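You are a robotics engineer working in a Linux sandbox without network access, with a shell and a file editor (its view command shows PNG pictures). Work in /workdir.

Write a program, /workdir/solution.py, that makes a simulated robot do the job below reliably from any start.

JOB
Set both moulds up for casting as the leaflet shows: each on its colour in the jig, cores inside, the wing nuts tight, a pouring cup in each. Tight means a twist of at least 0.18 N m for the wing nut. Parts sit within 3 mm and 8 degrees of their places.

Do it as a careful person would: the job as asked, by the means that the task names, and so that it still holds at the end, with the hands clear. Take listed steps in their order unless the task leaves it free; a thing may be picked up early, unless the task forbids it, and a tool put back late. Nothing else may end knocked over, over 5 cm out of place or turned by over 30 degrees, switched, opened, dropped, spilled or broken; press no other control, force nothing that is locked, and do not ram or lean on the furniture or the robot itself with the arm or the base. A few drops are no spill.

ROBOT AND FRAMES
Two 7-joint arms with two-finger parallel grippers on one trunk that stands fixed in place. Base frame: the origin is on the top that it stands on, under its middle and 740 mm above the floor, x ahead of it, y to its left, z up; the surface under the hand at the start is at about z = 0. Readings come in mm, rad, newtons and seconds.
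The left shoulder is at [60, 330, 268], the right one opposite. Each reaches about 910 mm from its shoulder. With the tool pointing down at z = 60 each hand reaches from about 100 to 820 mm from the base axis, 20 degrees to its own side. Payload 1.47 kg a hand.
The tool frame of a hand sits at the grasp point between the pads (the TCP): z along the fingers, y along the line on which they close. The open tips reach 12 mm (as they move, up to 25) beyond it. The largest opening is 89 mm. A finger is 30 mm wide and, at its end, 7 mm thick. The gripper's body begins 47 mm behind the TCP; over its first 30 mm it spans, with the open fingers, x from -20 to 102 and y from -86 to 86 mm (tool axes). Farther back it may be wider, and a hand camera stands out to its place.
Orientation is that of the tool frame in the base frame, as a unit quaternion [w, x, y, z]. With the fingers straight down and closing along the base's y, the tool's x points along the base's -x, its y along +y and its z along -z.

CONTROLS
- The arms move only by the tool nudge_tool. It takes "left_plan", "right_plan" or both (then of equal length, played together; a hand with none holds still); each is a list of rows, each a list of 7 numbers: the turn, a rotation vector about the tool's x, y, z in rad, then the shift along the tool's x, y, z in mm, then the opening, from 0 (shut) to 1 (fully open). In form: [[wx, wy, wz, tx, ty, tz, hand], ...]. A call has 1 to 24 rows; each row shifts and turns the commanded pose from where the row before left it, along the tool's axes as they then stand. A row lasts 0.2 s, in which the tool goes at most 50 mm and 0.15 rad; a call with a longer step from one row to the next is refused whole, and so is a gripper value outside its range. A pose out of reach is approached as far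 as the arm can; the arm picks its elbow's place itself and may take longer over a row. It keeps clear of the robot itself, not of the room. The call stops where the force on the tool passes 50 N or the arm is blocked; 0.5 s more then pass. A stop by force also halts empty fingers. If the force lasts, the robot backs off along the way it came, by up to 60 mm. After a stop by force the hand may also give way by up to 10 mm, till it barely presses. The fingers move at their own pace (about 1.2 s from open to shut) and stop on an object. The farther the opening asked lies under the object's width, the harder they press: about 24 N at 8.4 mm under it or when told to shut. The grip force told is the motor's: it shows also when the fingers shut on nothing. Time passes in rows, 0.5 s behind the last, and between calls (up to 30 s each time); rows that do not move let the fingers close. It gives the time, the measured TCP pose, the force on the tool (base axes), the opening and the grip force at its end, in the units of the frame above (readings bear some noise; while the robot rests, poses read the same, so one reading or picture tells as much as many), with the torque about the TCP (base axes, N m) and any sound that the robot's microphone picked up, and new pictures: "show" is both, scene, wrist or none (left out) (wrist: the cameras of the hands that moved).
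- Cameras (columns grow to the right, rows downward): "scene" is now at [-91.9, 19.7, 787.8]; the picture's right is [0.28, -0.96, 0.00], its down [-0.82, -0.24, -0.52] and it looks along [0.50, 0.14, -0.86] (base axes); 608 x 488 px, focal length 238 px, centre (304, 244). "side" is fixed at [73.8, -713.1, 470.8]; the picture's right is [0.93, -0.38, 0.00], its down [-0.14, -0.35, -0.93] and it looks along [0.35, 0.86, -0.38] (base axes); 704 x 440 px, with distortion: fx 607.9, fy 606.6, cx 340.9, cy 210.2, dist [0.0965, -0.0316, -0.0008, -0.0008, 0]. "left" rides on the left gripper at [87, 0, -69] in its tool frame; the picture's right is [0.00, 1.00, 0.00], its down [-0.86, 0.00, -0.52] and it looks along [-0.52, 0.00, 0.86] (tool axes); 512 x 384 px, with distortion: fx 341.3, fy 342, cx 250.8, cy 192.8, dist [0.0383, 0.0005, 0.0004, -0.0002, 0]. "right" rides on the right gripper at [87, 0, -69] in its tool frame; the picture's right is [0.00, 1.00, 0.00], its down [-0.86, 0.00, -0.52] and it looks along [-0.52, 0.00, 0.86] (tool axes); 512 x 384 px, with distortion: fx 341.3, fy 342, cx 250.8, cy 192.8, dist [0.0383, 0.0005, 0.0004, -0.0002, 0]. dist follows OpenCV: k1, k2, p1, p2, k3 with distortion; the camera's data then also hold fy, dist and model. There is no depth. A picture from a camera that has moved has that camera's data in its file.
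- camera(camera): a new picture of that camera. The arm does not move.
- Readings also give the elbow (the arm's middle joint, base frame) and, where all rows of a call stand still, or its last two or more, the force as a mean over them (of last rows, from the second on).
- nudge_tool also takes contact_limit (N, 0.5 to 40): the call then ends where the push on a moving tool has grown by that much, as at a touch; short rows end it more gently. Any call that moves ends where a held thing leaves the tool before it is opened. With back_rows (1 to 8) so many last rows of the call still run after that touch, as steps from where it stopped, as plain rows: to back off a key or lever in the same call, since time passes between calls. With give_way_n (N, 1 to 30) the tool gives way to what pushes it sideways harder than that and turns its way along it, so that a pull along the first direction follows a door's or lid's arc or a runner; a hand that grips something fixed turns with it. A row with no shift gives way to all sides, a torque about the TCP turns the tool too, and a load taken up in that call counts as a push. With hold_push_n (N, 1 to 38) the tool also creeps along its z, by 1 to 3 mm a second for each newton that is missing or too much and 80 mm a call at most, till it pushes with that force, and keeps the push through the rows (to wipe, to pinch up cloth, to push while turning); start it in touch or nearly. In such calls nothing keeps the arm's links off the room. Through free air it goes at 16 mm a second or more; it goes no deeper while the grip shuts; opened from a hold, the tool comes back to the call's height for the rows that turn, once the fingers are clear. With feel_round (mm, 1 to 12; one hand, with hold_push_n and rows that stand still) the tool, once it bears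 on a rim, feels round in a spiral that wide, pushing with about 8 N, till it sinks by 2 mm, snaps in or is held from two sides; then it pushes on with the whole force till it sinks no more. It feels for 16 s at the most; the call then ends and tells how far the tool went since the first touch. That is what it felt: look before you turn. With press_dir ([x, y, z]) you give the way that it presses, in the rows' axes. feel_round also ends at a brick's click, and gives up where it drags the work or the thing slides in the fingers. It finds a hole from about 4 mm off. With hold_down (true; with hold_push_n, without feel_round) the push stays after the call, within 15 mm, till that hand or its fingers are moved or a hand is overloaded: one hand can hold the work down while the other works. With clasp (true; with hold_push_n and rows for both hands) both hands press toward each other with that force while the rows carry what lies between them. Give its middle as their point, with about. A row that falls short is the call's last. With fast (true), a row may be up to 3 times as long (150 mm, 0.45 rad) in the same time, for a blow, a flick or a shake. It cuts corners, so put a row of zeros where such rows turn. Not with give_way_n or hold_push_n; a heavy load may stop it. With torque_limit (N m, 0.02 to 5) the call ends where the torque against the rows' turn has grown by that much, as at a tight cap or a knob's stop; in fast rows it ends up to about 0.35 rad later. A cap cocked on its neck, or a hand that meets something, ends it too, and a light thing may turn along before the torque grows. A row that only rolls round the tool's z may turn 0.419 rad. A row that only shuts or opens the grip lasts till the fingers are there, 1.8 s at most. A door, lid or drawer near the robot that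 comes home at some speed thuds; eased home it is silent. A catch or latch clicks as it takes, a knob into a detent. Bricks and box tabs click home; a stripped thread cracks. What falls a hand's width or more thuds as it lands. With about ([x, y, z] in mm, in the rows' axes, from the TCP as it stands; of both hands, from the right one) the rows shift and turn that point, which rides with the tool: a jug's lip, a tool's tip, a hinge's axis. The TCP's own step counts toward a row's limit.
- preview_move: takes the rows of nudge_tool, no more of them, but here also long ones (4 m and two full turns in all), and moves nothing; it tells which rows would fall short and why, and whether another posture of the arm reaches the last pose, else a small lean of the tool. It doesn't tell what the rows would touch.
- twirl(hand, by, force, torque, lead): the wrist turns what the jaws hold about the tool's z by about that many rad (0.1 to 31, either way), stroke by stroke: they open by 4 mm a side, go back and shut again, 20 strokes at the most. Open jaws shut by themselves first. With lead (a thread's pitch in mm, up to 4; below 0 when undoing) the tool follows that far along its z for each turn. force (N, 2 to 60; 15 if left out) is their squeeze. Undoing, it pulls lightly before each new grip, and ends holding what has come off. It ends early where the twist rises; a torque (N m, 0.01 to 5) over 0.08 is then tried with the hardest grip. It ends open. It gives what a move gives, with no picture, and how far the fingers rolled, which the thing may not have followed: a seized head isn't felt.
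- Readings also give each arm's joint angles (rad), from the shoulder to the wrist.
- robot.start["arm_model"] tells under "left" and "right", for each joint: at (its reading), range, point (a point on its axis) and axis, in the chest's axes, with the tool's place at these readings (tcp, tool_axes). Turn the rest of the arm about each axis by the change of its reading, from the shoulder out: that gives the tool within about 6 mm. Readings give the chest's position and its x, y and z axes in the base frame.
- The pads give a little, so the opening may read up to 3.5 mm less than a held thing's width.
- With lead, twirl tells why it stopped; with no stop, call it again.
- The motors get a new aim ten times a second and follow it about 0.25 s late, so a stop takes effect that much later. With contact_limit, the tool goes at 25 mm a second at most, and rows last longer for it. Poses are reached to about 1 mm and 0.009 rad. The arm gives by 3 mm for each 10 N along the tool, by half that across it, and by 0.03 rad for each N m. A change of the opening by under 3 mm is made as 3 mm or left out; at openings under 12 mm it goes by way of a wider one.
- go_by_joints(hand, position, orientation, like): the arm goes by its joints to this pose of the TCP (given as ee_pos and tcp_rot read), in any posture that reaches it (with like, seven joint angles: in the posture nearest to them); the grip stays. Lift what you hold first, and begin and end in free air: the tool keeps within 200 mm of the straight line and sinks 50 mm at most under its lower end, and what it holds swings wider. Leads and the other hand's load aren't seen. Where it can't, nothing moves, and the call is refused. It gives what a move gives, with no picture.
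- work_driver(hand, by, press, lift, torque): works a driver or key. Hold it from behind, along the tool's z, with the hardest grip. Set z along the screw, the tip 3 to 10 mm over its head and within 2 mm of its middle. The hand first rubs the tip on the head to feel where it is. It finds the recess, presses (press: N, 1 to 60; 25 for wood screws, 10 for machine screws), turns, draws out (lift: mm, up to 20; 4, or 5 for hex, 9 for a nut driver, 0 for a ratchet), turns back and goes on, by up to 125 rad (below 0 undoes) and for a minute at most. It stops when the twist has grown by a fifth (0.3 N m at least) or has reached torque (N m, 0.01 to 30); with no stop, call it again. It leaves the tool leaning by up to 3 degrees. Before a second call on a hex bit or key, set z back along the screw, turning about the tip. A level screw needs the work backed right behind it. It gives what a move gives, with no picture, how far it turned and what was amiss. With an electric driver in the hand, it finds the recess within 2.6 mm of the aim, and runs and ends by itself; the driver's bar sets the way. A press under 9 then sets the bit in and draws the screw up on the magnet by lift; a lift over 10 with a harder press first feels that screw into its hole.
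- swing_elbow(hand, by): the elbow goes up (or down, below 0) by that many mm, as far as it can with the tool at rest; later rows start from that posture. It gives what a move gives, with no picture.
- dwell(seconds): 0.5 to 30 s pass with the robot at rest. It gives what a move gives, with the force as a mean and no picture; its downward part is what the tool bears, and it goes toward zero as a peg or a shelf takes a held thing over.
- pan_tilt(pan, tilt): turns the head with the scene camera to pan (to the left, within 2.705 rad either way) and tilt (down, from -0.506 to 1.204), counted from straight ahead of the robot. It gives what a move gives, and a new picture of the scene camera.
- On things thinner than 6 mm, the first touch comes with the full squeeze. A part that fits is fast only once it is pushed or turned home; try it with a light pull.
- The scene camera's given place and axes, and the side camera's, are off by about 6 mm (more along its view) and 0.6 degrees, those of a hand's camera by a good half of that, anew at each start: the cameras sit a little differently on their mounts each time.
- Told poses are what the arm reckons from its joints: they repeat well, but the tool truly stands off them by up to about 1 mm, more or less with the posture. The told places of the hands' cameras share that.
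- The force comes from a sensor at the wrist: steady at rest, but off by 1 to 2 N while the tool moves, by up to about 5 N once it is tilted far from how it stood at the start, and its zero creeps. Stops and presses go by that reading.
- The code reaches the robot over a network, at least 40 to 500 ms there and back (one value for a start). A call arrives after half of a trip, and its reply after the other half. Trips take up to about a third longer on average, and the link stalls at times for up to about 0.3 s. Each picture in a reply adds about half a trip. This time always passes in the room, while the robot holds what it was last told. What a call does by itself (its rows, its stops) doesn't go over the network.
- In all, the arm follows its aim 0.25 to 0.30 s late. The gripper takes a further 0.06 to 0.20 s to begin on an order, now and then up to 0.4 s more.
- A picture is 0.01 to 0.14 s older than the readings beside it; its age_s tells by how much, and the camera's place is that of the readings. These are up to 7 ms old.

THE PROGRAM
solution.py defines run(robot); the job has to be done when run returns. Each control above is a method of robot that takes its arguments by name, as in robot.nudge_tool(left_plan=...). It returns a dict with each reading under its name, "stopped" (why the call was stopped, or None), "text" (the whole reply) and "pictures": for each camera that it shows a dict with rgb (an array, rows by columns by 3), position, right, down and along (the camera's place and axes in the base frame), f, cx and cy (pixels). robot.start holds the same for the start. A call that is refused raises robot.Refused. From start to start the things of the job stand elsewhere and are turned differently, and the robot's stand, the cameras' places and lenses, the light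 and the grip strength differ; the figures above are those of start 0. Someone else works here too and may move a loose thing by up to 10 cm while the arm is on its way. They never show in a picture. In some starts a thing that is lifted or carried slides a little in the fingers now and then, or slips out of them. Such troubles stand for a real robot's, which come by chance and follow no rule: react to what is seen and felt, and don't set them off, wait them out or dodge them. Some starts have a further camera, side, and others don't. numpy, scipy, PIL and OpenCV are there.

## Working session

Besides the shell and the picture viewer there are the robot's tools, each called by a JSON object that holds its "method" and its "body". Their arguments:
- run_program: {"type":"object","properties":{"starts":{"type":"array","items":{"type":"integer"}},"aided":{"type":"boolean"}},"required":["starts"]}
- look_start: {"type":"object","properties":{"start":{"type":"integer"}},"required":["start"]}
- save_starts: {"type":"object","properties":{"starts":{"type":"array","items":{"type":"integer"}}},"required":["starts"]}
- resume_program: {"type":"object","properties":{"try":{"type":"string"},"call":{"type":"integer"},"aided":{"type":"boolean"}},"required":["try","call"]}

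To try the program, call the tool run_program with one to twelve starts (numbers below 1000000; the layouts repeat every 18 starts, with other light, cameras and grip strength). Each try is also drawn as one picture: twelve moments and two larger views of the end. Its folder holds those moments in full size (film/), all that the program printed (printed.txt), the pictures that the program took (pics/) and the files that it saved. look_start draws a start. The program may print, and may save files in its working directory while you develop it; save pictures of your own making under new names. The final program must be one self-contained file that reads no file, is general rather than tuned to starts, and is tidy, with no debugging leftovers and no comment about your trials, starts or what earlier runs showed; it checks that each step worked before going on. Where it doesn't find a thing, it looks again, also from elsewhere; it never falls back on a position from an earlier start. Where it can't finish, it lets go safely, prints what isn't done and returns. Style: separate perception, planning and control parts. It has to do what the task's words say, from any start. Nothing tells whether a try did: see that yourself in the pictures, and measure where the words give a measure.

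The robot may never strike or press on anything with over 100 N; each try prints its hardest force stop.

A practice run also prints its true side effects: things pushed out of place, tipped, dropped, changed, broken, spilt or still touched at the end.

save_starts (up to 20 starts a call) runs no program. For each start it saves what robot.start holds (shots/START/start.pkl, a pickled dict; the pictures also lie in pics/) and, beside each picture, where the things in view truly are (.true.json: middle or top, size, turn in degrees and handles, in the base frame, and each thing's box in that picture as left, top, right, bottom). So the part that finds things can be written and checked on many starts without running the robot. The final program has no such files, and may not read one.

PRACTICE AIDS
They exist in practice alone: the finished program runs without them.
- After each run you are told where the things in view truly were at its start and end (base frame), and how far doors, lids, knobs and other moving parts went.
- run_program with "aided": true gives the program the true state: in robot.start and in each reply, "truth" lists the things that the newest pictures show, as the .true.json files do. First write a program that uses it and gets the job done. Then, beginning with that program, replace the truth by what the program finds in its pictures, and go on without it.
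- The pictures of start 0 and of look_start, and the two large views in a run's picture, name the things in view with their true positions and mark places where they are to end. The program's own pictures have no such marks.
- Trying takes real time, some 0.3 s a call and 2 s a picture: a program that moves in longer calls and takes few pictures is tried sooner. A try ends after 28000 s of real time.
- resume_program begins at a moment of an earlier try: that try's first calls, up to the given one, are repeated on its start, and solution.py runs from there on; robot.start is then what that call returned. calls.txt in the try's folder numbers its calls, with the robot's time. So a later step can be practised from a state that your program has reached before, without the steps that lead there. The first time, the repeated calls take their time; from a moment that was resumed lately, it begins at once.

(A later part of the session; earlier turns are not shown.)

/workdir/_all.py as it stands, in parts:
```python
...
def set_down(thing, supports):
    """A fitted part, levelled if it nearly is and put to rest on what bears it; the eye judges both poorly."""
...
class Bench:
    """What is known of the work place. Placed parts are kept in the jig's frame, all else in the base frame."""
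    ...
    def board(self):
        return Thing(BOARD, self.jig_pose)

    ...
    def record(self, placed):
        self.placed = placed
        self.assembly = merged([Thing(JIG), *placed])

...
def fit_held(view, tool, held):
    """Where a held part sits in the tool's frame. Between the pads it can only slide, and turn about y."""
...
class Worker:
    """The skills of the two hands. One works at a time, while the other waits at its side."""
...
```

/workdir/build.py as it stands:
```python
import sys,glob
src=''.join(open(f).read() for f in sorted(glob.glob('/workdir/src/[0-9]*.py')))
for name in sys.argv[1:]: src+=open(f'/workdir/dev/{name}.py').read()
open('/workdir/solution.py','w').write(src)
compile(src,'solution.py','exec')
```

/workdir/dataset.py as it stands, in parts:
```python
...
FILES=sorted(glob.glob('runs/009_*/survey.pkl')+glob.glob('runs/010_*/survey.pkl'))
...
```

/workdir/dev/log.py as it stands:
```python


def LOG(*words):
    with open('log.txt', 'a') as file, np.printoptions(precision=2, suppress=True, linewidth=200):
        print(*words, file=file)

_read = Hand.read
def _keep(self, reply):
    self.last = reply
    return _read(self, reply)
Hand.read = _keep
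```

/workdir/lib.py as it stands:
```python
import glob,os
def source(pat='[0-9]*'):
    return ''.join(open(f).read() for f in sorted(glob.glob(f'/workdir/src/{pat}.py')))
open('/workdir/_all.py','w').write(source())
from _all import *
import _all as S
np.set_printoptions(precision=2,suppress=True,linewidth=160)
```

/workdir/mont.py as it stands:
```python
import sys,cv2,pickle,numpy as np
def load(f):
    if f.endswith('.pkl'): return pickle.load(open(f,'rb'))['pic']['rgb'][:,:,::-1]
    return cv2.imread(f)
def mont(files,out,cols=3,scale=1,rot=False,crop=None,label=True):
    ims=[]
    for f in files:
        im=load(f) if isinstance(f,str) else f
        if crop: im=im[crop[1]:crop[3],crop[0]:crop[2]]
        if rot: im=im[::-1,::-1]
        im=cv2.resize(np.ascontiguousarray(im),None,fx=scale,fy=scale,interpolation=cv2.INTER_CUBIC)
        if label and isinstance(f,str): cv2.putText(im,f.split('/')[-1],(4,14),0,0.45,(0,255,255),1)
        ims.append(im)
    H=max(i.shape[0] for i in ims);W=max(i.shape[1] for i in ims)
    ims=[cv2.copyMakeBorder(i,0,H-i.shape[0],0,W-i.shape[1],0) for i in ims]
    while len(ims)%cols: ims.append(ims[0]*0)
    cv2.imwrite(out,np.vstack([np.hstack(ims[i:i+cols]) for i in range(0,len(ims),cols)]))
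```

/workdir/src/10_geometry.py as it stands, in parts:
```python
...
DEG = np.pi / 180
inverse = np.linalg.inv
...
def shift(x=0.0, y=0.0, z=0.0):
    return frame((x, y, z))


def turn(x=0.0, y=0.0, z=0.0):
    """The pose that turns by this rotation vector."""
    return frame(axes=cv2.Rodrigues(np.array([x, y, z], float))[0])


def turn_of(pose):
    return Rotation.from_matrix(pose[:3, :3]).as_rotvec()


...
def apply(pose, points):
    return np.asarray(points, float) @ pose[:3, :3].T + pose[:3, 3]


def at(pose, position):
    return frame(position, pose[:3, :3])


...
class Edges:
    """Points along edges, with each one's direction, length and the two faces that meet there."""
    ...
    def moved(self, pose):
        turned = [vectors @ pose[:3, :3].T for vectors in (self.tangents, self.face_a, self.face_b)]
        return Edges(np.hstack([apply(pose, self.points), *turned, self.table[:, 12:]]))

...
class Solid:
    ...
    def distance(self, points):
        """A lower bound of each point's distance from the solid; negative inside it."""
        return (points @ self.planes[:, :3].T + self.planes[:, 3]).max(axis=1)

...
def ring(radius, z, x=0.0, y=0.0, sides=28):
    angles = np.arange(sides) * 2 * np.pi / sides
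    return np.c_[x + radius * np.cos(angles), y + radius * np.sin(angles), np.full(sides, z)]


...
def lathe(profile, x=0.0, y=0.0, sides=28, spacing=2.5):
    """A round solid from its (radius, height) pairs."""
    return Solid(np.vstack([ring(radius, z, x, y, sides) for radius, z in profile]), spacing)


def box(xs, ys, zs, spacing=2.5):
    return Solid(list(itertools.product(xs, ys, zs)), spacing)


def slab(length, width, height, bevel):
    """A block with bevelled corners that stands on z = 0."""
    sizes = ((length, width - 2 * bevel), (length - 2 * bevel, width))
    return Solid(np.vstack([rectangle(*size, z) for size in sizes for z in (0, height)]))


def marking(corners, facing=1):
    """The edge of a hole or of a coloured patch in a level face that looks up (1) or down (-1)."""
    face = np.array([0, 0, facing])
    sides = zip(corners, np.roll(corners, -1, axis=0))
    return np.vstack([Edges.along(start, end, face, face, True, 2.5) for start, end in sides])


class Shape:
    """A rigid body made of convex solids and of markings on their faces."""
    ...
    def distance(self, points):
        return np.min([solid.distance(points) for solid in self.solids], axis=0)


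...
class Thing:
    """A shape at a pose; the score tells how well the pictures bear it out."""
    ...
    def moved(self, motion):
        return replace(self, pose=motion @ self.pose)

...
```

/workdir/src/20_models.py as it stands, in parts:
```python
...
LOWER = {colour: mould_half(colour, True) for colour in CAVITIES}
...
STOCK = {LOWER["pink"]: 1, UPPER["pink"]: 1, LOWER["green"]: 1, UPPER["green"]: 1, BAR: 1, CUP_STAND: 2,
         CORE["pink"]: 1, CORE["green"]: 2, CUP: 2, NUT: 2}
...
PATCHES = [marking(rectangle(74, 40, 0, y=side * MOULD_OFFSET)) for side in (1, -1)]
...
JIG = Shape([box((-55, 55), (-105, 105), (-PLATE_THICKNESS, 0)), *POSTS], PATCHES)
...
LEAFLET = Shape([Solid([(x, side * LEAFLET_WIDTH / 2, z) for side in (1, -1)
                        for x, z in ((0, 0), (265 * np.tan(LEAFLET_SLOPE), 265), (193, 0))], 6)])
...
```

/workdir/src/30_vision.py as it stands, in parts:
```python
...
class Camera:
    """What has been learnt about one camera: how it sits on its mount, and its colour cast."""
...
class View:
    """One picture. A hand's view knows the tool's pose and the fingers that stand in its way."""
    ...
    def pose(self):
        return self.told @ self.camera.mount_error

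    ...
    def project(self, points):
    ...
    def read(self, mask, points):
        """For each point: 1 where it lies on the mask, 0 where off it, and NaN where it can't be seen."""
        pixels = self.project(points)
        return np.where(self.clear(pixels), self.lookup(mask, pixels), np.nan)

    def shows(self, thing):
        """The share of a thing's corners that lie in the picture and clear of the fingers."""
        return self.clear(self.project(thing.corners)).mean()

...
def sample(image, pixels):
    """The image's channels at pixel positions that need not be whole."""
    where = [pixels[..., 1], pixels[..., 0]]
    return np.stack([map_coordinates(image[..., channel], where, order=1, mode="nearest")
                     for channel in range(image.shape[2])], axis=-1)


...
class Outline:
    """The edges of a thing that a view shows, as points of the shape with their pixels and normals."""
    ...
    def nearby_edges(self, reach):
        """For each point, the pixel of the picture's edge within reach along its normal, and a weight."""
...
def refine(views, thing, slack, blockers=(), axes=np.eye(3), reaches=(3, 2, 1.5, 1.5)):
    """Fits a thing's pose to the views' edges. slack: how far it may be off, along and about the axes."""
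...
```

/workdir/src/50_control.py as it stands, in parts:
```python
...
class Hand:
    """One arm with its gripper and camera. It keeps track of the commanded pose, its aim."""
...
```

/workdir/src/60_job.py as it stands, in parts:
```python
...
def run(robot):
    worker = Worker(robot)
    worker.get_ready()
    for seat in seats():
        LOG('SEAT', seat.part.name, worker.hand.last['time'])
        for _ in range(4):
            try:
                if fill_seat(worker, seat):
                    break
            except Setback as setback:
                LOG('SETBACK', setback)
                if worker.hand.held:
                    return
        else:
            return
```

```bash
cd /workdir && cat >> dev/log.py <<'E'

import pickle, atexit
LOOKS = []
_look = Hand.look
def _saved_look(self):
    view = _look(self)
    w = WORKER[0]
    pack = lambda t: (getattr(t.shape, 'name', 'leaflet' if t.shape is LEAFLET else None), t.pose)
    LOOKS.append(1)
    pickle.dump(dict(pic=self.last['pictures'][self.side], side=self.side, mount=self.camera.mount_error, grey=self.camera.grey, gap=self.gap, pose=self.pose,
                     held=self.held and pack(self.held), jig=w.bench.jig_pose, loose=[pack(t) for t in w.bench.loose], placed=[pack(t) for t in w.bench.placed],
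                     furniture=[pack(t) for t in w.bench.furniture], truth=self.last.get('truth')), open(f'look{len(LOOKS):03d}.pkl', 'wb'))
    if self.jig_pose is not None and self.camera.grey is not None: LOG(f'  look{len(LOOKS):03d}')
    return view
Hand.look = _saved_look
WORKER = []
_init = Worker.__init__
def _winit(self, robot):
    WORKER.append(self); _init(self, robot)
Worker.__init__ = _winit
E
cat > replay.py <<'E'
from lib import *
import lib,pickle,glob
from mont import mont
S.LOG=lambda *a:print(*a)
PARTS={p.name:p for p in STOCK}; PARTS['leaflet']=LEAFLET
def look(run,n):
    d=pickle.load(open(glob.glob(f'runs/{run}*/look{n:03d}.pkl')[0],'rb'))
    c=Camera(); c.mount_error=d['mount']; c.grey=d['grey']; v=View(d['pic'],c,d['gap'])
    un=lambda t:Thing(PARTS[t[0]],t[1])
    b=Bench(d['jig'],[(60,330),(60,-330)]); b.loose=[un(t) for t in d['loose']]; b.furniture+=[un(t) for t in d['furniture'] if t[0]]
    if d['placed']: b.record([un(t) for t in d['placed']])
    return v,b,d['held'] and un(d['held']),d
def draw(v,things,blockers=(),scale=2,box=None):
    im=cv2.resize(v.rgb[...,::-1].copy(),None,fx=scale,fy=scale,interpolation=cv2.INTER_CUBIC)
    for th,col in zip(things,[(0,0,255),(0,255,255),(255,255,0),(255,0,255)]*5):
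        for p in Outline(v,th,[b for b in blockers if b is not th]).pixels: cv2.circle(im,tuple(((p+0.5)*scale-0.5).round().astype(int)),1 if scale>2 else 0,col,-1)
    if box: im=im[box[1]*scale:box[3]*scale,box[0]*scale:box[2]*scale]
    return im
E
python - <<'E'
s=open('/workdir/src/60_job.py').read()
s=s.replace("                if worker.hand.held:\n                    return\n","                if worker.hand.held or 'sit in' in str(setback):\n                    return\n")
open('/workdir/src/60_job.py','w').write(s)
E
python build.py log
```

```text
(no output)
```

{"method": "run_program", "body": {"starts": [3,8]}}

```text
start 3: the program ran to its end; ended at 169 s after 96 calls; force stops 0; side effects: none; picture: runs/012_start3/film.png
truly, at the start (base frame, mm): lower green mould half middle [248.0, 277.0, 22.0], turned -107.0 degrees; upper green mould half middle [209.0, 392.0, 19.0], turned 28.0 degrees; small brass core middle [426.0, 120.0, 19.0], turned -21.0 degrees; small brass core middle [457.0, 89.0, 19.0], turned -29.0 degrees; lower pink mould half middle [285.0, -55.0, 22.0], turned -90.0 degrees; upper pink mould half middle [285.0, -145.0, 19.0], turned -90.0 degrees; large brass core middle [414.0, -89.0, 19.0], turned 96.0 degrees; clamp bar middle [462.0, 285.0, 14.0], turned -107.0 degrees; pouring cup middle [499.0, 425.0, 30.0], turned -152.0 degrees; pouring cup middle [298.0, -210.0, 30.0], turned 136.0 degrees; wing nut middle [289.0, 438.0, 20.0], turned -141.0 degrees; wing nut middle [371.0, -247.0, 20.0], turned -154.0 degrees; casting leaflet middle [630.0, 120.0, 133.0], turned -90.0 degrees; casting jig middle [320.0, 120.0, 44.0], turned -90.0 degrees; black project board middle [345.0, 120.0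, 11.0], turned -90.0 degrees
truly, at the end (base frame, mm): lower green mould half middle [320.0, 156.0, 37.0], turned -90.0 degrees; upper green mould half middle [209.0, 392.0, 19.0], turned 28.0 degrees; small brass core middle [426.0, 120.0, 19.0], turned -21.0 degrees; small brass core middle [457.0, 89.0, 19.0], turned -29.0 degrees; lower pink mould half middle [285.0, -55.0, 22.0], turned -90.0 degrees; upper pink mould half middle [285.0, -145.0, 19.0], turned -90.0 degrees; large brass core middle [414.0, -89.0, 19.0], turned 96.0 degrees; clamp bar middle [462.0, 285.0, 14.0], turned -107.0 degrees; pouring cup middle [499.0, 425.0, 30.0], turned -152.0 degrees; pouring cup middle [298.0, -210.0, 30.0], turned 136.0 degrees; wing nut middle [289.0, 438.0, 20.0], turned -141.0 degrees; wing nut middle [371.0, -247.0, 20.0], turned -154.0 degrees; casting jig middle [320.0, 120.0, 44.0], turned -90.0 degrees; black project board middle [345.0, 120.0, 11.0], turned -90.0 degrees; casting leaflet middle [630.0, 120.0, 133.0], turned -90.0 degrees

start 8: the program ran to its end; ended at 167 s after 112 calls; force stops 0; side effects: none; picture: runs/012_start8/film.png
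truly, at the start (base frame, mm): lower green mould half middle [199.0, 39.0, 22.0], turned 65.0 degrees; upper green mould half middle [229.0, 392.0, 19.0], turned -109.0 degrees; small brass core middle [494.0, 332.0, 19.0], turned -108.0 degrees; small brass core middle [389.0, 269.0, 19.0], turned -65.0 degrees; lower pink mould half middle [285.0, -55.0, 22.0], turned -90.0 degrees; upper pink mould half middle [285.0, -145.0, 19.0], turned -90.0 degrees; large brass core middle [358.0, -217.0, 19.0], turned -162.0 degrees; clamp bar middle [445.0, 120.0, 14.0], turned -90.0 degrees; pouring cup middle [352.0, 516.0, 30.0], turned -159.0 degrees; pouring cup middle [504.0, -189.0, 30.0], turned -28.0 degrees; wing nut middle [285.0, 465.0, 20.0], turned -90.0 degrees; wing nut middle [478.0, -100.0, 20.0], turned 111.0 degrees; casting leaflet middle [630.0, 120.0, 133.0], turned -90.0 degrees; casting jig middle [320.0, 120.0, 44.0], turned -90.0 degrees; black project board middle [345.0, 120.0, 11.0], turned -90.0 degrees
truly, at the end (base frame, mm): lower green mould half middle [320.0, 156.0, 36.0], turned 90.0 degrees; upper green mould half middle [229.0, 392.0, 19.0], turned -109.0 degrees; small brass core middle [494.0, 332.0, 19.0], turned -108.0 degrees; small brass core middle [389.0, 269.0, 19.0], turned -65.0 degrees; lower pink mould half middle [285.0, -55.0, 22.0], turned -90.0 degrees; upper pink mould half middle [285.0, -145.0, 19.0], turned -90.0 degrees; large brass core middle [358.0, -217.0, 19.0], turned -162.0 degrees; clamp bar middle [445.0, 120.0, 14.0], turned -90.0 degrees; pouring cup middle [352.0, 516.0, 30.0], turned -159.0 degrees; pouring cup middle [504.0, -189.0, 30.0], turned -28.0 degrees; wing nut middle [285.0,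 465.0, 20.0], turned -90.0 degrees; wing nut middle [478.0, -100.0, 20.0], turned 111.0 degrees; casting jig middle [320.0, 120.0, 44.0], turned -90.0 degrees; black project board middle [345.0, 120.0, 11.0], turned -90.0 degrees; casting leaflet middle [630.0, 120.0, 133.0], turned -90.0 degrees
```

```bash
cd /workdir && sed -n '/SEAT/,$p' runs/012_start8/log.txt | cut -c1-200; rm -f m1.png; python - <<'E'
from replay import *
v,b,h,d=look('012_start3',29)
th=h.moved(d['pose'])
f=fit_held(v,d['pose'],h).moved(d['pose'])
print(v.tool[:3,3]-d['pose'][:3,3], d['mount'][:3,3])
mont([draw(v,[th,f,Thing(JIG,b.jig_pose)],[th],scale=3)],'m1.png')
E
```

```text
SEAT lower green mould half 107.2
  no reach left [199.36  38.82  42.64] 219 [-0.  0. -1.] 18 left hand would fall short: row 15, 16, 17, 18 (row 15: the arm would meet the other arm; short by 27.0 mm and 0.035 rad; another posture of
  no reach left [199.36  38.82  42.64] 39 [-0.  0. -1.] 18 left hand would fall short: row 15, 16, 17, 18 (row 15: the arm would meet the other arm; short by 25.0 mm and 0.175 rad; another posture of 
  no reach left [192.12  42.22  42.64] 220 [-0.  0. -1.] 18 left hand would fall short: row 15, 16, 17, 18 (row 15: the arm would meet the other arm; short by 24.0 mm and 0.035 rad; another posture of
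  no reach left [195.6   40.59  43.78] 220 [ 0.16 -0.07 -0.98] 18 left hand would fall short: row 15, 16, 17, 18 (row 15: the arm would meet the other arm; short by 6.0 mm and 0.0 rad; another posture
  no reach left [203.11  37.05  43.78] 39 [-0.16  0.07 -0.98] 18 left hand would fall short: row 15, 16, 17, 18 (row 15: the arm would meet the other arm; short by 9.0 mm and 0.07 rad; no clear postur
  no reach left [203.11  37.05  43.78] 219 [-0.16  0.07 -0.98] 18 left hand would fall short: row 15, 16, 17, 18 (row 15: the arm would meet the other arm; short by 24.0 mm and 0.035 rad; no clear pos
  no reach left [195.6   40.59  43.78] 40 [ 0.16 -0.07 -0.98] 18 left hand would fall short: row 15, 16, 17, 18 (row 15: the arm would meet the other arm; short by 24.0 mm and 0.175 rad; another postu
  no reach left [199.36  38.82  45.64] 219 [-0.  0. -1.] 18 left hand would fall short: row 15, 16, 17, 18 (row 15: the arm would meet the other arm; short by 27.0 mm and 0.035 rad; no clear posture r
  no reach left [199.36  38.82  45.64] 39 [-0.  0. -1.] 18 left hand would fall short: row 15, 16, 17, 18 (row 15: the arm would meet the other arm; short by 25.0 mm and 0.175 rad; no clear posture re
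  no reach left [195.37  40.7   45.26] 220 [ 0.16 -0.07 -0.98] 18 left hand would fall short: row 15, 16, 17, 18 (row 15: the arm would meet the other arm; short by 6.0 mm and 0.0 rad; another posture
  no reach left [203.35  36.94  45.26] 39 [-0.16  0.07 -0.98] 18 left hand would fall short: row 15, 16, 17, 18 (row 15: the arm would meet the other arm; short by 9.0 mm and 0.07 rad; no clear postur
  no reach left [203.35  36.94  45.26] 219 [-0.16  0.07 -0.98] 18 left hand would fall short: row 15, 16, 17, 18 (row 15: the arm would meet the other arm; short by 22.0 mm and 0.035 rad; no clear pos
  no reach left [195.37  40.7   45.26] 40 [ 0.16 -0.07 -0.98] 18 left hand would fall short: row 15, 16, 17, 18 (row 15: the arm would meet the other arm; short by 24.0 mm and 0.175 rad; another postu
  no reach left [191.8   42.37  44.56] 220 [ 0.16 -0.07 -0.98] 18 left hand would fall short: row 16, 17, 18 (row 16: the arm would meet the other arm; short by 32.0 mm and 0.035 rad; another posture 
  no reach left [191.8   42.37  44.56] 40 [ 0.16 -0.07 -0.98] 18 left hand would fall short: row 15, 16, 17, 18 (row 15: the arm would meet the other arm; short by 21.0 mm and 0.157 rad; another postu
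  no reach left [207.21  35.12  44.11] 218 [-0.31  0.15 -0.94] 18 left hand would fall short: row 15, 16, 17, 18 (row 15: the arm would meet the other arm; short by 6.0 mm and 0.0 rad; no clear postur
  no reach left [191.57  42.48  46.04] 220 [ 0.16 -0.07 -0.98] 18 left hand would fall short: row 16, 17, 18 (row 16: the arm would meet the other arm; short by 32.0 mm and 0.035 rad; another posture 
  look027
  confirm lower green mould half [198.53  38.26  21.61] moved [-0.82 -0.56 -1.15] lean 0 ratio 0.71 col 0.99 [384, 384]
  look028
  confirm lower green mould half [198.45  38.3   21.75] moved [-0.09  0.04  0.14] lean 0 ratio 0.67 col 0.99 [842, 842]
  pick left [190.63  41.93  43.13] pitch 20 w 48 open 66 57.0 head 221 215 cost 2.0 0.2 0.2
  gripped 46.5 err [-0.57  0.38 -0.72] [ 0.3 -0.2  0. ]
  look029
  held [-1.52  0.28  1.05] [-0.01 -2.83 -0.42] ratio 0.5 253 [252, 214, 110, 166, 251]
  insert jig [-0.28 -0.28  0.49] off [-0.06 -0.11] [-0.16 -0.01] height -0.01 [0.1 0.7 0.7] stopped in row 8 (left hand): 
  look030
  inspect [0.89 0.56 1.29] [ 0.35 -0.02 -0.46] 0.69 [-0.71 -0.88 -0.57]
SETBACK the lower green mould half doesn't sit in its place
  held [-1.98 -0.    1.75] [-0.19 -0.82  0.05] ratio 0.62 347 [345, 345, 86, 156, 346]
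[-0.05  0.04  0.05] [-5.58 -2.1  -2.78]
```

View /workdir/m1.png

```text
read_image /workdir/m1.png failed: ret.returncode=1, ret.stderr=b'convert: the picture is 4608x1152 pixels; each side may be at most 4096\n'
```

```bash
cd /workdir && rm -f m1.png; sed -i 's/^def mont(files,out,cols=3,scale=1,rot=False,crop=None,label=True):/def mont(files,out,cols=3,scale=1,rot=False,crop=None,label=True):\n    cols=min(cols,len(files))/' mont.py; python - <<'E'
from replay import *
v,b,h,d=look('012_start3',29)
th=h.moved(d['pose'])
f=fit_held(v,d['pose'],h).moved(d['pose'])
mont([draw(v,[th,f,Thing(JIG,b.jig_pose)],[],scale=3,box=(60,100,450,384))],'m1.png')
E
```

```text
  held [-1.98 -0.    1.75] [-0.19 -0.82  0.05] ratio 0.62 347 [345, 345, 86, 156, 346]
```

View /workdir/m1.png

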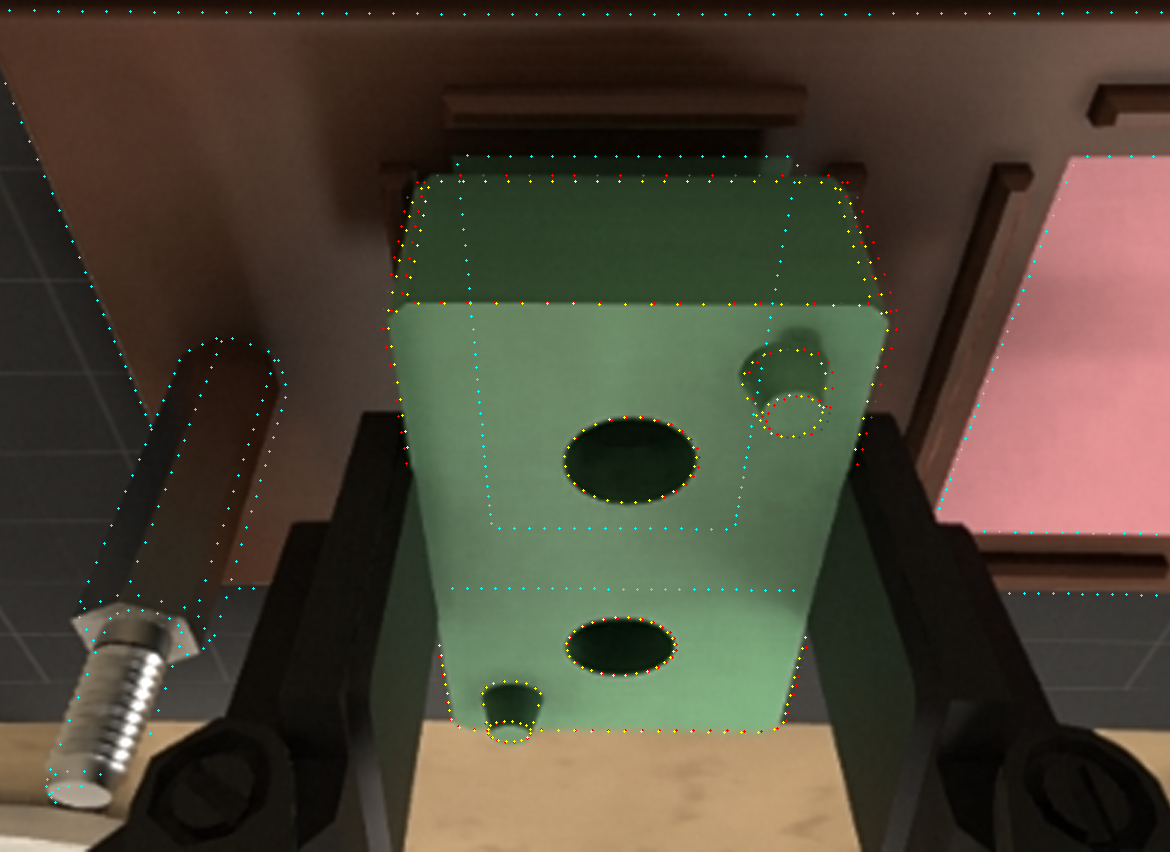

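```bash
cd /workdir && cat >> replay.py <<'E'
def fit_dims(build,params,sets,reaches=(4,3,2,1.5),pose_slack=(3,3,3,.002,.002,.05),show=None):
    """sets: list of (views,pose,blockers). Gauss-Newton on signed distances to the rebuilt outline."""
    from scipy.spatial import cKDTree
    names=list(params); x=np.r_[[params[k] for k in names],np.zeros(6*len(sets))].astype(float); x0=x.copy(); n=len(names)
    slack=np.r_[np.full(n,3.),np.tile(pose_slack,len(sets))]
    def outs(x,shape):
        return [Outline(v,Thing(shape,pose@shift(*x[n+6*i:n+6*i+3])@turn(*x[n+6*i+3:n+6*i+6])),bl) for i,(vs,pose,bl) in enumerate(sets) for v in vs]
    for reach in reaches:
        shape=build(**dict(zip(names,x[:n]))); base=outs(x,shape); seen=[o.nearby_edges(reach) for o in base]
        miss=np.concatenate([((f-o.pixels)*o.normals).sum(1) for o,(f,w) in zip(base,seen)]); w=np.concatenate([w for f,w in seen])
        J=[]
        for k in range(len(x)):
            e=0.05 if slack[k]>0.5 else 0.0005; y=x.copy(); y[k]+=e
            col=[]
            for o,p in zip(base,outs(y,build(**dict(zip(names,y[:n]))) if k<n else shape)):
                dd,idx=cKDTree(np.c_[p.pixels,3*p.doubled/p.lengths[:,None]]).query(np.c_[o.pixels,3*o.doubled/o.lengths[:,None]])
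                c=((p.pixels[idx]-o.pixels)*o.normals).sum(1); col.append(np.where(abs(c)<0.4,c,0)/e)
            J.append(np.concatenate(col))
        J=np.array(J).T; step=np.zeros(len(x)); K=np.diag(1/slack**2)
        for sp in reach*np.array([1,.5,.3,.25]):
            t=w/(1+((miss-J@step)/sp)**2)/0.4**2; H=J.T@(J*t[:,None])+K
            step=np.linalg.solve(H,J.T@(t*miss)-K@(x-x0))
        x+=step
    sd=np.sqrt(np.diag(np.linalg.inv(H)))
    print({k:f'{x[i]:.2f}±{sd[i]:.2f}' for i,k in enumerate(names)},'res',np.round(np.sqrt((t*(miss-J@step)**2).sum()/t.sum()),2))
    print('  poses',[(pose@shift(*x[n+6*i:n+6*i+3]))[:3,3].round(2).tolist() for i,(vs,pose,bl) in enumerate(sets)][:6])
    shape=build(**dict(zip(names,x[:n])))
    return [Thing(shape,pose@shift(*x[n+6*i:n+6*i+3])@turn(*x[n+6*i+3:n+6*i+6])) for i,(vs,pose,bl) in enumerate(sets)]
E
python - <<'E'
from replay import *
def half(L,W,H,b,cx,cr,pr,pt,ph,px,py):
    solids=[slab(L,W,H,b)]+[lathe([(pr,H),(pt,H+ph)],s*px,-s*py,sides=16) for s in (1,-1)]
    return Shape(solids,[marking(ring(cr,H,s*cx)) for s in (1,-1)])
P=dict(L=84,W=48,H=20,b=2,cx=19,cr=7.2,pr=4.2,pt=3,ph=5,px=32,py=15)
for run in ('012_start3','012_start8'):
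    vs=[look(run,n) for n in (27,28)]
    th=[t for t in vs[1][1].loose if t.shape is LOWER['green']][0]
    fit_dims(half,P,[([v[0] for v in vs],th.pose,[])])
    V=[look(run,n)[0] for n in range(1,14)]
    for v in V: v.camera=vs[0][0].camera
    V=[v for v in V if v.shows(th)>0.6]
    print(len(V)); fit_dims(half,P,[(V+[v[0] for v in vs],th.pose,[])])
E
```

```text
{'L': '84.44±0.13', 'W': '48.32±0.05', 'H': '20.18±0.11', 'b': '1.99±0.06', 'cx': '19.11±0.04', 'cr': '7.42±0.02', 'pr': '4.57±0.04', 'pt': '2.80±0.04', 'ph': '5.09±0.07', 'px': '33.20±0.07', 'py': '15.13±0.04'} res 0.17
  poses [[247.55, 276.23, 6.79]]
6
{'L': '84.06±0.09', 'W': '48.14±0.03', 'H': '20.22±0.09', 'b': '1.94±0.06', 'cx': '19.01±0.04', 'cr': '7.38±0.02', 'pr': '4.54±0.04', 'pt': '2.79±0.04', 'ph': '5.08±0.06', 'px': '33.03±0.05', 'py': '15.09±0.04'} res 0.28
  poses [[247.89, 276.09, 7.11]]
{'L': '83.50±0.17', 'W': '47.90±0.10', 'H': '15.74±1.84', 'b': '1.89±0.08', 'cx': '18.90±0.04', 'cr': '7.37±0.02', 'pr': '4.57±0.03', 'pt': '2.78±0.03', 'ph': '5.03±0.15', 'px': '32.82±0.07', 'py': '14.98±0.04'} res 0.17
  poses [[198.63, 38.22, 14.21]]
7
{'L': '84.04±0.04', 'W': '48.23±0.03', 'H': '20.58±0.19', 'b': '1.91±0.06', 'cx': '19.02±0.03', 'cr': '7.41±0.02', 'pr': '4.60±0.02', 'pt': '2.76±0.03', 'ph': '5.19±0.12', 'px': '33.03±0.03', 'py': '15.06±0.03'} res 0.28
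  poses [[198.35, 38.37, 8.18]]
```

```bash
cd /workdir && rm -f m1.png; python - <<'E'
from replay import *
ims=[]
for n,box in ((2,(20,40,500,260)),(4,(100,0,420,384))):
    v,b,h,d=look('012_start8',n); d2=look('012_start8',27); v.camera=d2[0].camera
    ims.append(draw(v,[Thing(JIG,d2[1].jig_pose)],[],scale=3,box=box))
ims[1]=np.ascontiguousarray(np.rot90(ims[1]))
mont(ims,'m1.png',cols=1)
E
```

```text
(no output)
```

View /workdir/m1.png

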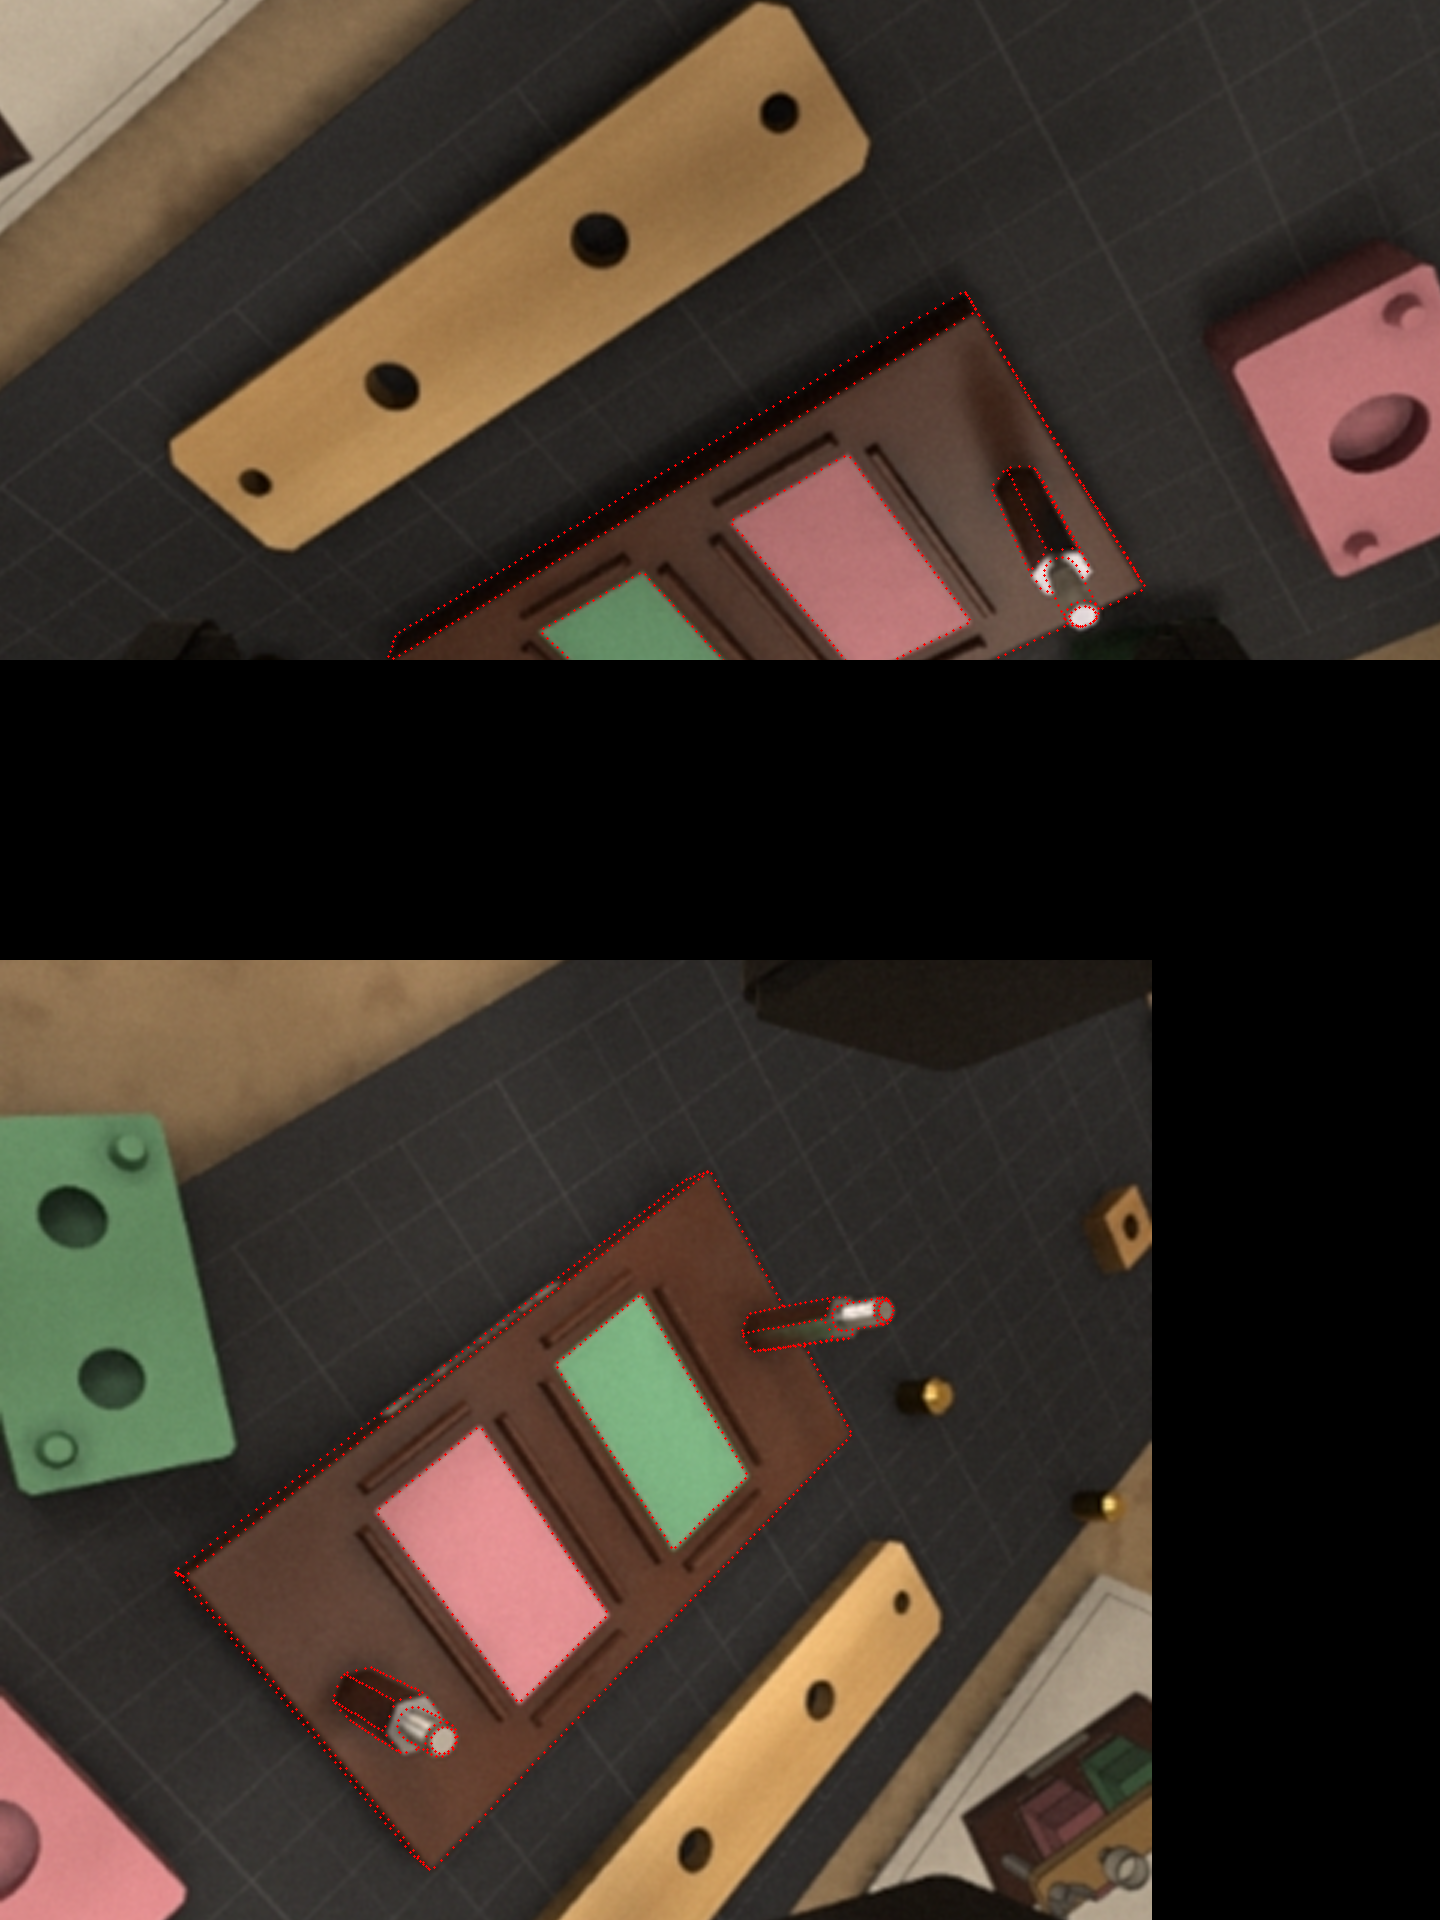

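```bash
cd /workdir && cat > t_bias.py <<'E'
from replay import *
import dataset
def calib2(views,jig,edges,use_bias=True,zs=1.5):
    camera,start=views[0].camera,jig.pose
    slack=np.array([30,30,zs,0.2,3.5,3.5,5,0.006,0.006,0.006,1 if use_bias else 1e-4]); known=np.r_[np.zeros(4),camera.mount_error[:3,3],turn_of(camera.mount_error),0]
    def take(v):
        camera.mount_error=shift(*v[4:7])@turn(*v[7:10]); return Thing(JIG,shift(*v[:3])@start@turn(z=v[3]))
    def misses(v):
        pose=take(v).pose
        return np.concatenate([((o.view.project(apply(pose,o.points))-f)*o.normals).sum(1)+v[10]*sg for o,f,_,sg in seen])
    for reach in (3,2,2):
        seen=[]
        for view in views:
            o=Outline(view,take(known),edges=edges); f,w=o.nearby_edges(reach)
            sg=np.sign(sample(view.smooth,f-1.5*o.normals).sum(1)-sample(view.smooth,f+1.5*o.normals).sum(1)); seen.append((o,f,w,sg))
        weight=np.minimum(np.concatenate([s[2] for s in seen]),1)
        for spread in (reach/2,reach/4):
            trust=np.sqrt(weight/(1+(misses(known)/spread)**2))
            known=least_squares(lambda v:np.r_[trust*misses(v),1.5*v/slack],known,x_scale=slack,max_nfev=3).x
    return take(known),known,np.median(abs(misses(known)))
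if __name__=='__main__':
  P=Edges(np.vstack(PATCHES))
  for run in ('012_start3','012_start8'):
    vs=[look(run,n) for n in (27,28,29)]; cam=vs[0][0].camera
    V=[look(run,n)[0] for n in range(1,8)]
    for v in V+[x[0] for x in vs]: v.camera=cam
    th=[t for t in vs[1][1].loose if t.shape is LOWER['green']][0]
    for ub in (False,True):
        j,k,r=calib2(V,Thing(JIG,at(vs[0][1].jig_pose,(*vs[0][1].jig_pose[:2,3],23))),P,ub)
        f=refine([vs[0][0],vs[1][0]],th,(3,3,3,.002,.002,.05))
        jj=refine([vs[2][0]],j,(3,3,3,1e-4,1e-4,.01),[vs[2][2].moved(vs[2][3]['pose'])])
        print(run,ub,j.pose[:3,3],k[4:7],k[7:10]/DEG,'bias',k[10].round(2),r.round(3),'half',f.pose[:3,3],'jig close',jj.pose[:3,3])
  for f in dataset.FILES[2:8]:
    d,V,T=dataset.load(f)
    for h in V:
        j,k,r=calib2(V[h][:7],Thing(JIG,at(d[h]['jig'],(*d[h]['jig'][:2,3],23))),P,True,5)
        print(f[5:16],h,j.pose[:3,3],k[4:7],k[10].round(2),r.round(3))
E
python t_bias.py
```

```text
012_start3 False [320.26 118.39  21.99] [-5.57 -2.1  -2.78] [-0.17 -0.35 -0.16] bias -0.0 0.105 half [248.17 276.11   7.65] jig close [319.41 118.6   21.44]
012_start3 True [320.27 118.4   22.04] [-5.54 -1.93 -2.59] [-0.15 -0.35 -0.15] bias -0.06 0.104 half [247.97 276.15   7.59] jig close [319.18 118.59  21.4 ]
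012_start8 False [319.65 119.27  23.04] [0.65 4.09 4.71] [-0.16  0.01 -0.37] bias -0.0 0.121 half [198.43  38.32   9.5 ] jig close [319.37 118.99  23.58]
012_start8 True [319.65 119.29  23.1 ] [0.65 4.22 4.83] [-0.15  0.   -0.37] bias -0.05 0.12 half [198.33  38.37   9.4 ] jig close [319.25 118.99  23.47]
010_start19 left [270.07 -30.84  23.31] [-1.51  3.8  -6.97] -0.1 0.095
010_start19 right [270.19 -29.78  23.99] [-1.42 -0.96 -4.23] -0.09 0.096
010_start20 left [319.63 119.24  23.09] [0.99 0.09 5.4 ] -0.07 0.114
010_start20 right [319.58 120.34  22.75] [-0.07  0.93  2.28] -0.1 0.105
010_start22 left [319.53  19.74  23.16] [-1.23 -2.28  4.83] -0.09 0.114
010_start22 right [319.41  20.06  23.81] [-0.22  0.53  4.77] -0.08 0.133
010_start24 left [320.5   20.09  22.43] [1.63 1.95 6.01] -0.12 0.124
010_start24 right [320.28  20.31  22.94] [ 0.24 -0.89 -0.15] -0.07 0.075
010_start25 left [270.07 -29.5   22.96] [1.83 0.56 4.89] -0.1 0.144
010_start25 right [271.45 -28.98  22.37] [-0.47 -3.61  1.81] -0.1 0.125
010_start29 left [319.21 -79.02  23.8 ] [ 0.44 -1.7   3.93] -0.07 0.108
010_start29 right [320.28 -79.66  24.14] [-0.98  0.88 -3.79] -0.09 0.077
```

```bash
cd /workdir && python - <<'E'
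from replay import *
for n in (1,13,26,27,29):
    v,b,h,d=look('012_start3',n); print(n,d['side'],d['jig'][:3,3],d['mount'][:3,3])
v,b,h,d=look('012_start3',28)
th=[t for t in b.loose if t.shape is LOWER['green']][0]
print(th.pose[:3,3],b.board.bounds,set_down(th,b.supports).pose[:3,3],[s.distance(th.skin).min() for s in b.supports])
E
grep -n "PLATE_THICKNESS =\|BOARD_THICKNESS =" src/*.py
```

```text
1 left [317.64 113.82  23.  ] [0. 0. 0.]
13 left [317.64 113.82  23.  ] [-5.58 -2.1  -2.78]
26 right [317.64 113.82  23.  ] [-0.31 -0.98 -0.19]
27 left [320.26 118.39  21.99] [-5.58 -2.1  -2.78]
29 left [320.26 118.39  21.99] [-5.58 -2.1  -2.78]
[248.26 276.     7.94] (array([ 184.73, -281.79,   -1.01]), array([505.79, 518.64,   7.99])) [248.25 276.01   7.99] [np.float64(7.9165215420968735), np.float64(-0.07140994105511567), np.float64(17.928900754051213)]
src/20_models.py:6:BOARD_THICKNESS = 9.0
src/20_models.py:7:PLATE_THICKNESS = 14.0
```

```bash
cd /workdir && sed -n '/SEAT/,$p' runs/012_start3/log.txt | cut -c1-200;  python - <<'E'
from replay import *
print(LOWER['green'].centre)
v,b,h,d=look('012_start3',29); print(h.pose[:3,3],d['pose'][:3,3],h.moved(d['pose']).pose[:3,3], d['pic']['age_s'] if 'age_s' in d['pic'] else d['pic'].keys())
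E
sed -n '66,96p' runs/012_start3/calls.txt | cut -c1-200 | tail -22
```

```text
SEAT lower green mould half 107.6
  look027
  confirm lower green mould half [248.25 276.01  20.44] moved [-0.09  0.52 -1.39] lean 0 ratio 0.69 col 0.99 [354, 354]
  look028
  confirm lower green mould half [248.34 276.03  20.33] moved [ 0.08  0.03 -0.11] lean 0 ratio 0.65 col 0.99 [749, 749]
  pick left [252.57 274.71  42.83] pitch -10 w 48 open 66 57.0 head 179 214 cost 1.2 0.0 0.4
  gripped 46.8 err [ 0.5   0.06 -0.25] [-0.7  0.4  0.4]
  look029
  held [-1.98 -0.    1.75] [-0.19 -0.82  0.05] ratio 0.62 347 [345, 345, 86, 156, 346]
  insert jig [-0.82  0.23 -0.45] off [0.39 0.07] [0.39 0.37] height 2.54 [-1.5  0.5  1. ] stopped in row 7 (left hand): 
  look030
  held [-0.1   0.09  0.08] [ 0.08 -0.15  0.  ] ratio 0.63 351 [352, 52, 351, 66, 351]
  insert jig [-0.85  0.16 -0.52] off [0.04 0.39] [-0.46  0.09] height 1.03 [-0.8  0.3  0.1] stopped in row 7 (left hand): 
  look031
  inspect [1.24 0.2  1.59] [ 0.14 -1.7   0.09] 0.71 [-0.67  0.26 -0.66]
SETBACK the lower green mould half doesn't sit in its place
[ 0.   0.  12.5]
[ 1.34  0.   35.48] [325.14 154.29  67.8 ] [320.09 154.36  32.66] 0.028
75 142.0 s nudge_tool
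76 142.8 s nudge_tool
77 144.0 s nudge_tool
78 144.8 s nudge_tool
79 146.8 s nudge_tool
80 148.7 s nudge_tool
81 150.1 s nudge_tool
82 152.7 s nudge_tool
83 153.4 s nudge_tool
84 154.9 s nudge_tool
85 155.7 s nudge_tool
86 157.7 s nudge_tool
87 158.5 s nudge_tool
88 159.3 s nudge_tool
89 160.7 s nudge_tool
90 161.5 s nudge_tool
91 163.6 s nudge_tool
92 164.8 s nudge_tool
93 166.4 s nudge_tool
94 167.2 s nudge_tool
95 168.6 s nudge_tool
96 169.3 s nudge_tool
```

```bash
cd /workdir && python - <<'E'
from replay import *
for run in ('012_start3','012_start8'):
    v,b,h,d=look(run,29)
    th=h.moved(d['pose']); f=fit_held(v,d['pose'],h).moved(d['pose'])
    P=np.array([(42,0,0),(42,0,20),(0,0,20),(-42,0,20),(42,24,20)])
    print(apply(inverse(d['pose']),apply(th.pose,P)).round(2).tolist()); print(apply(inverse(d['pose']),apply(f.pose,P)).round(2).tolist())
    print(v.project(apply(th.pose,P)).round(1).tolist()); print(v.project(apply(f.pose,P)).round(1).tolist())
    print('eye',apply(inverse(d['pose']),v.eye), turn_of(inverse(d['pose'])@v.tool)/DEG)
    g=refine([v],f,(5,5,5,.05,.1,.05)); print('free',apply(inverse(d['pose']),g.pose[:3,3]),apply(inverse(d['pose']),f.pose[:3,3]))
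E
```

```text
  held [-1.98 -0.    1.75] [-0.19 -0.82  0.05] ratio 0.62 347 [345, 345, 86, 156, 346]
[[-40.01, -0.0, 42.89], [-43.53, -0.0, 23.2], [-2.19, -0.0, 15.79], [39.15, 0.0, 8.38], [-43.53, 24.0, 23.2]]
[[-42.08, -0.01, 44.05], [-45.33, -0.08, 24.31], [-3.89, -0.07, 17.5], [37.56, -0.06, 10.68], [-45.35, 23.92, 24.23]]
[[264.1, 301.1], [265.3, 342.9], [268.3, 287.6], [273.1, 200.5], [320.6, 343.3]]
[[263.9, 302.2], [265.0, 343.2], [267.8, 287.3], [272.3, 200.9], [319.6, 343.8]]
eye [ 89.72  -5.72 -70.91] [-0.12  0.13  0.03]
free [-0.79  0.01 37.37] [-0.64 -0.   37.23]
  held [-1.52  0.28  1.05] [-0.01 -2.83 -0.42] ratio 0.5 253 [252, 214, 110, 166, 251]
[[-42.24, 0.0, 21.31], [-35.47, 0.0, 2.49], [4.05, 0.0, 16.7], [43.58, -0.0, 30.9], [-35.47, 24.0, 2.49]]
[[-43.01, 0.57, 20.43], [-35.32, 0.51, 1.97], [3.45, 0.23, 18.11], [42.23, -0.06, 34.25], [-35.14, 24.51, 1.97]]
[[248.4, 338.0], [247.9, 373.8], [248.4, 259.3], [248.9, 128.5], [316.9, 374.3]]
[[249.7, 341.2], [249.4, 375.0], [249.1, 257.8], [248.8, 128.7], [318.8, 375.3]]
eye [ 80.54   0.61 -67.74] [-0.07  0.18  0.06]
free [-4.29  0.5  36.6 ] [-4.23  0.28 36.57]
```

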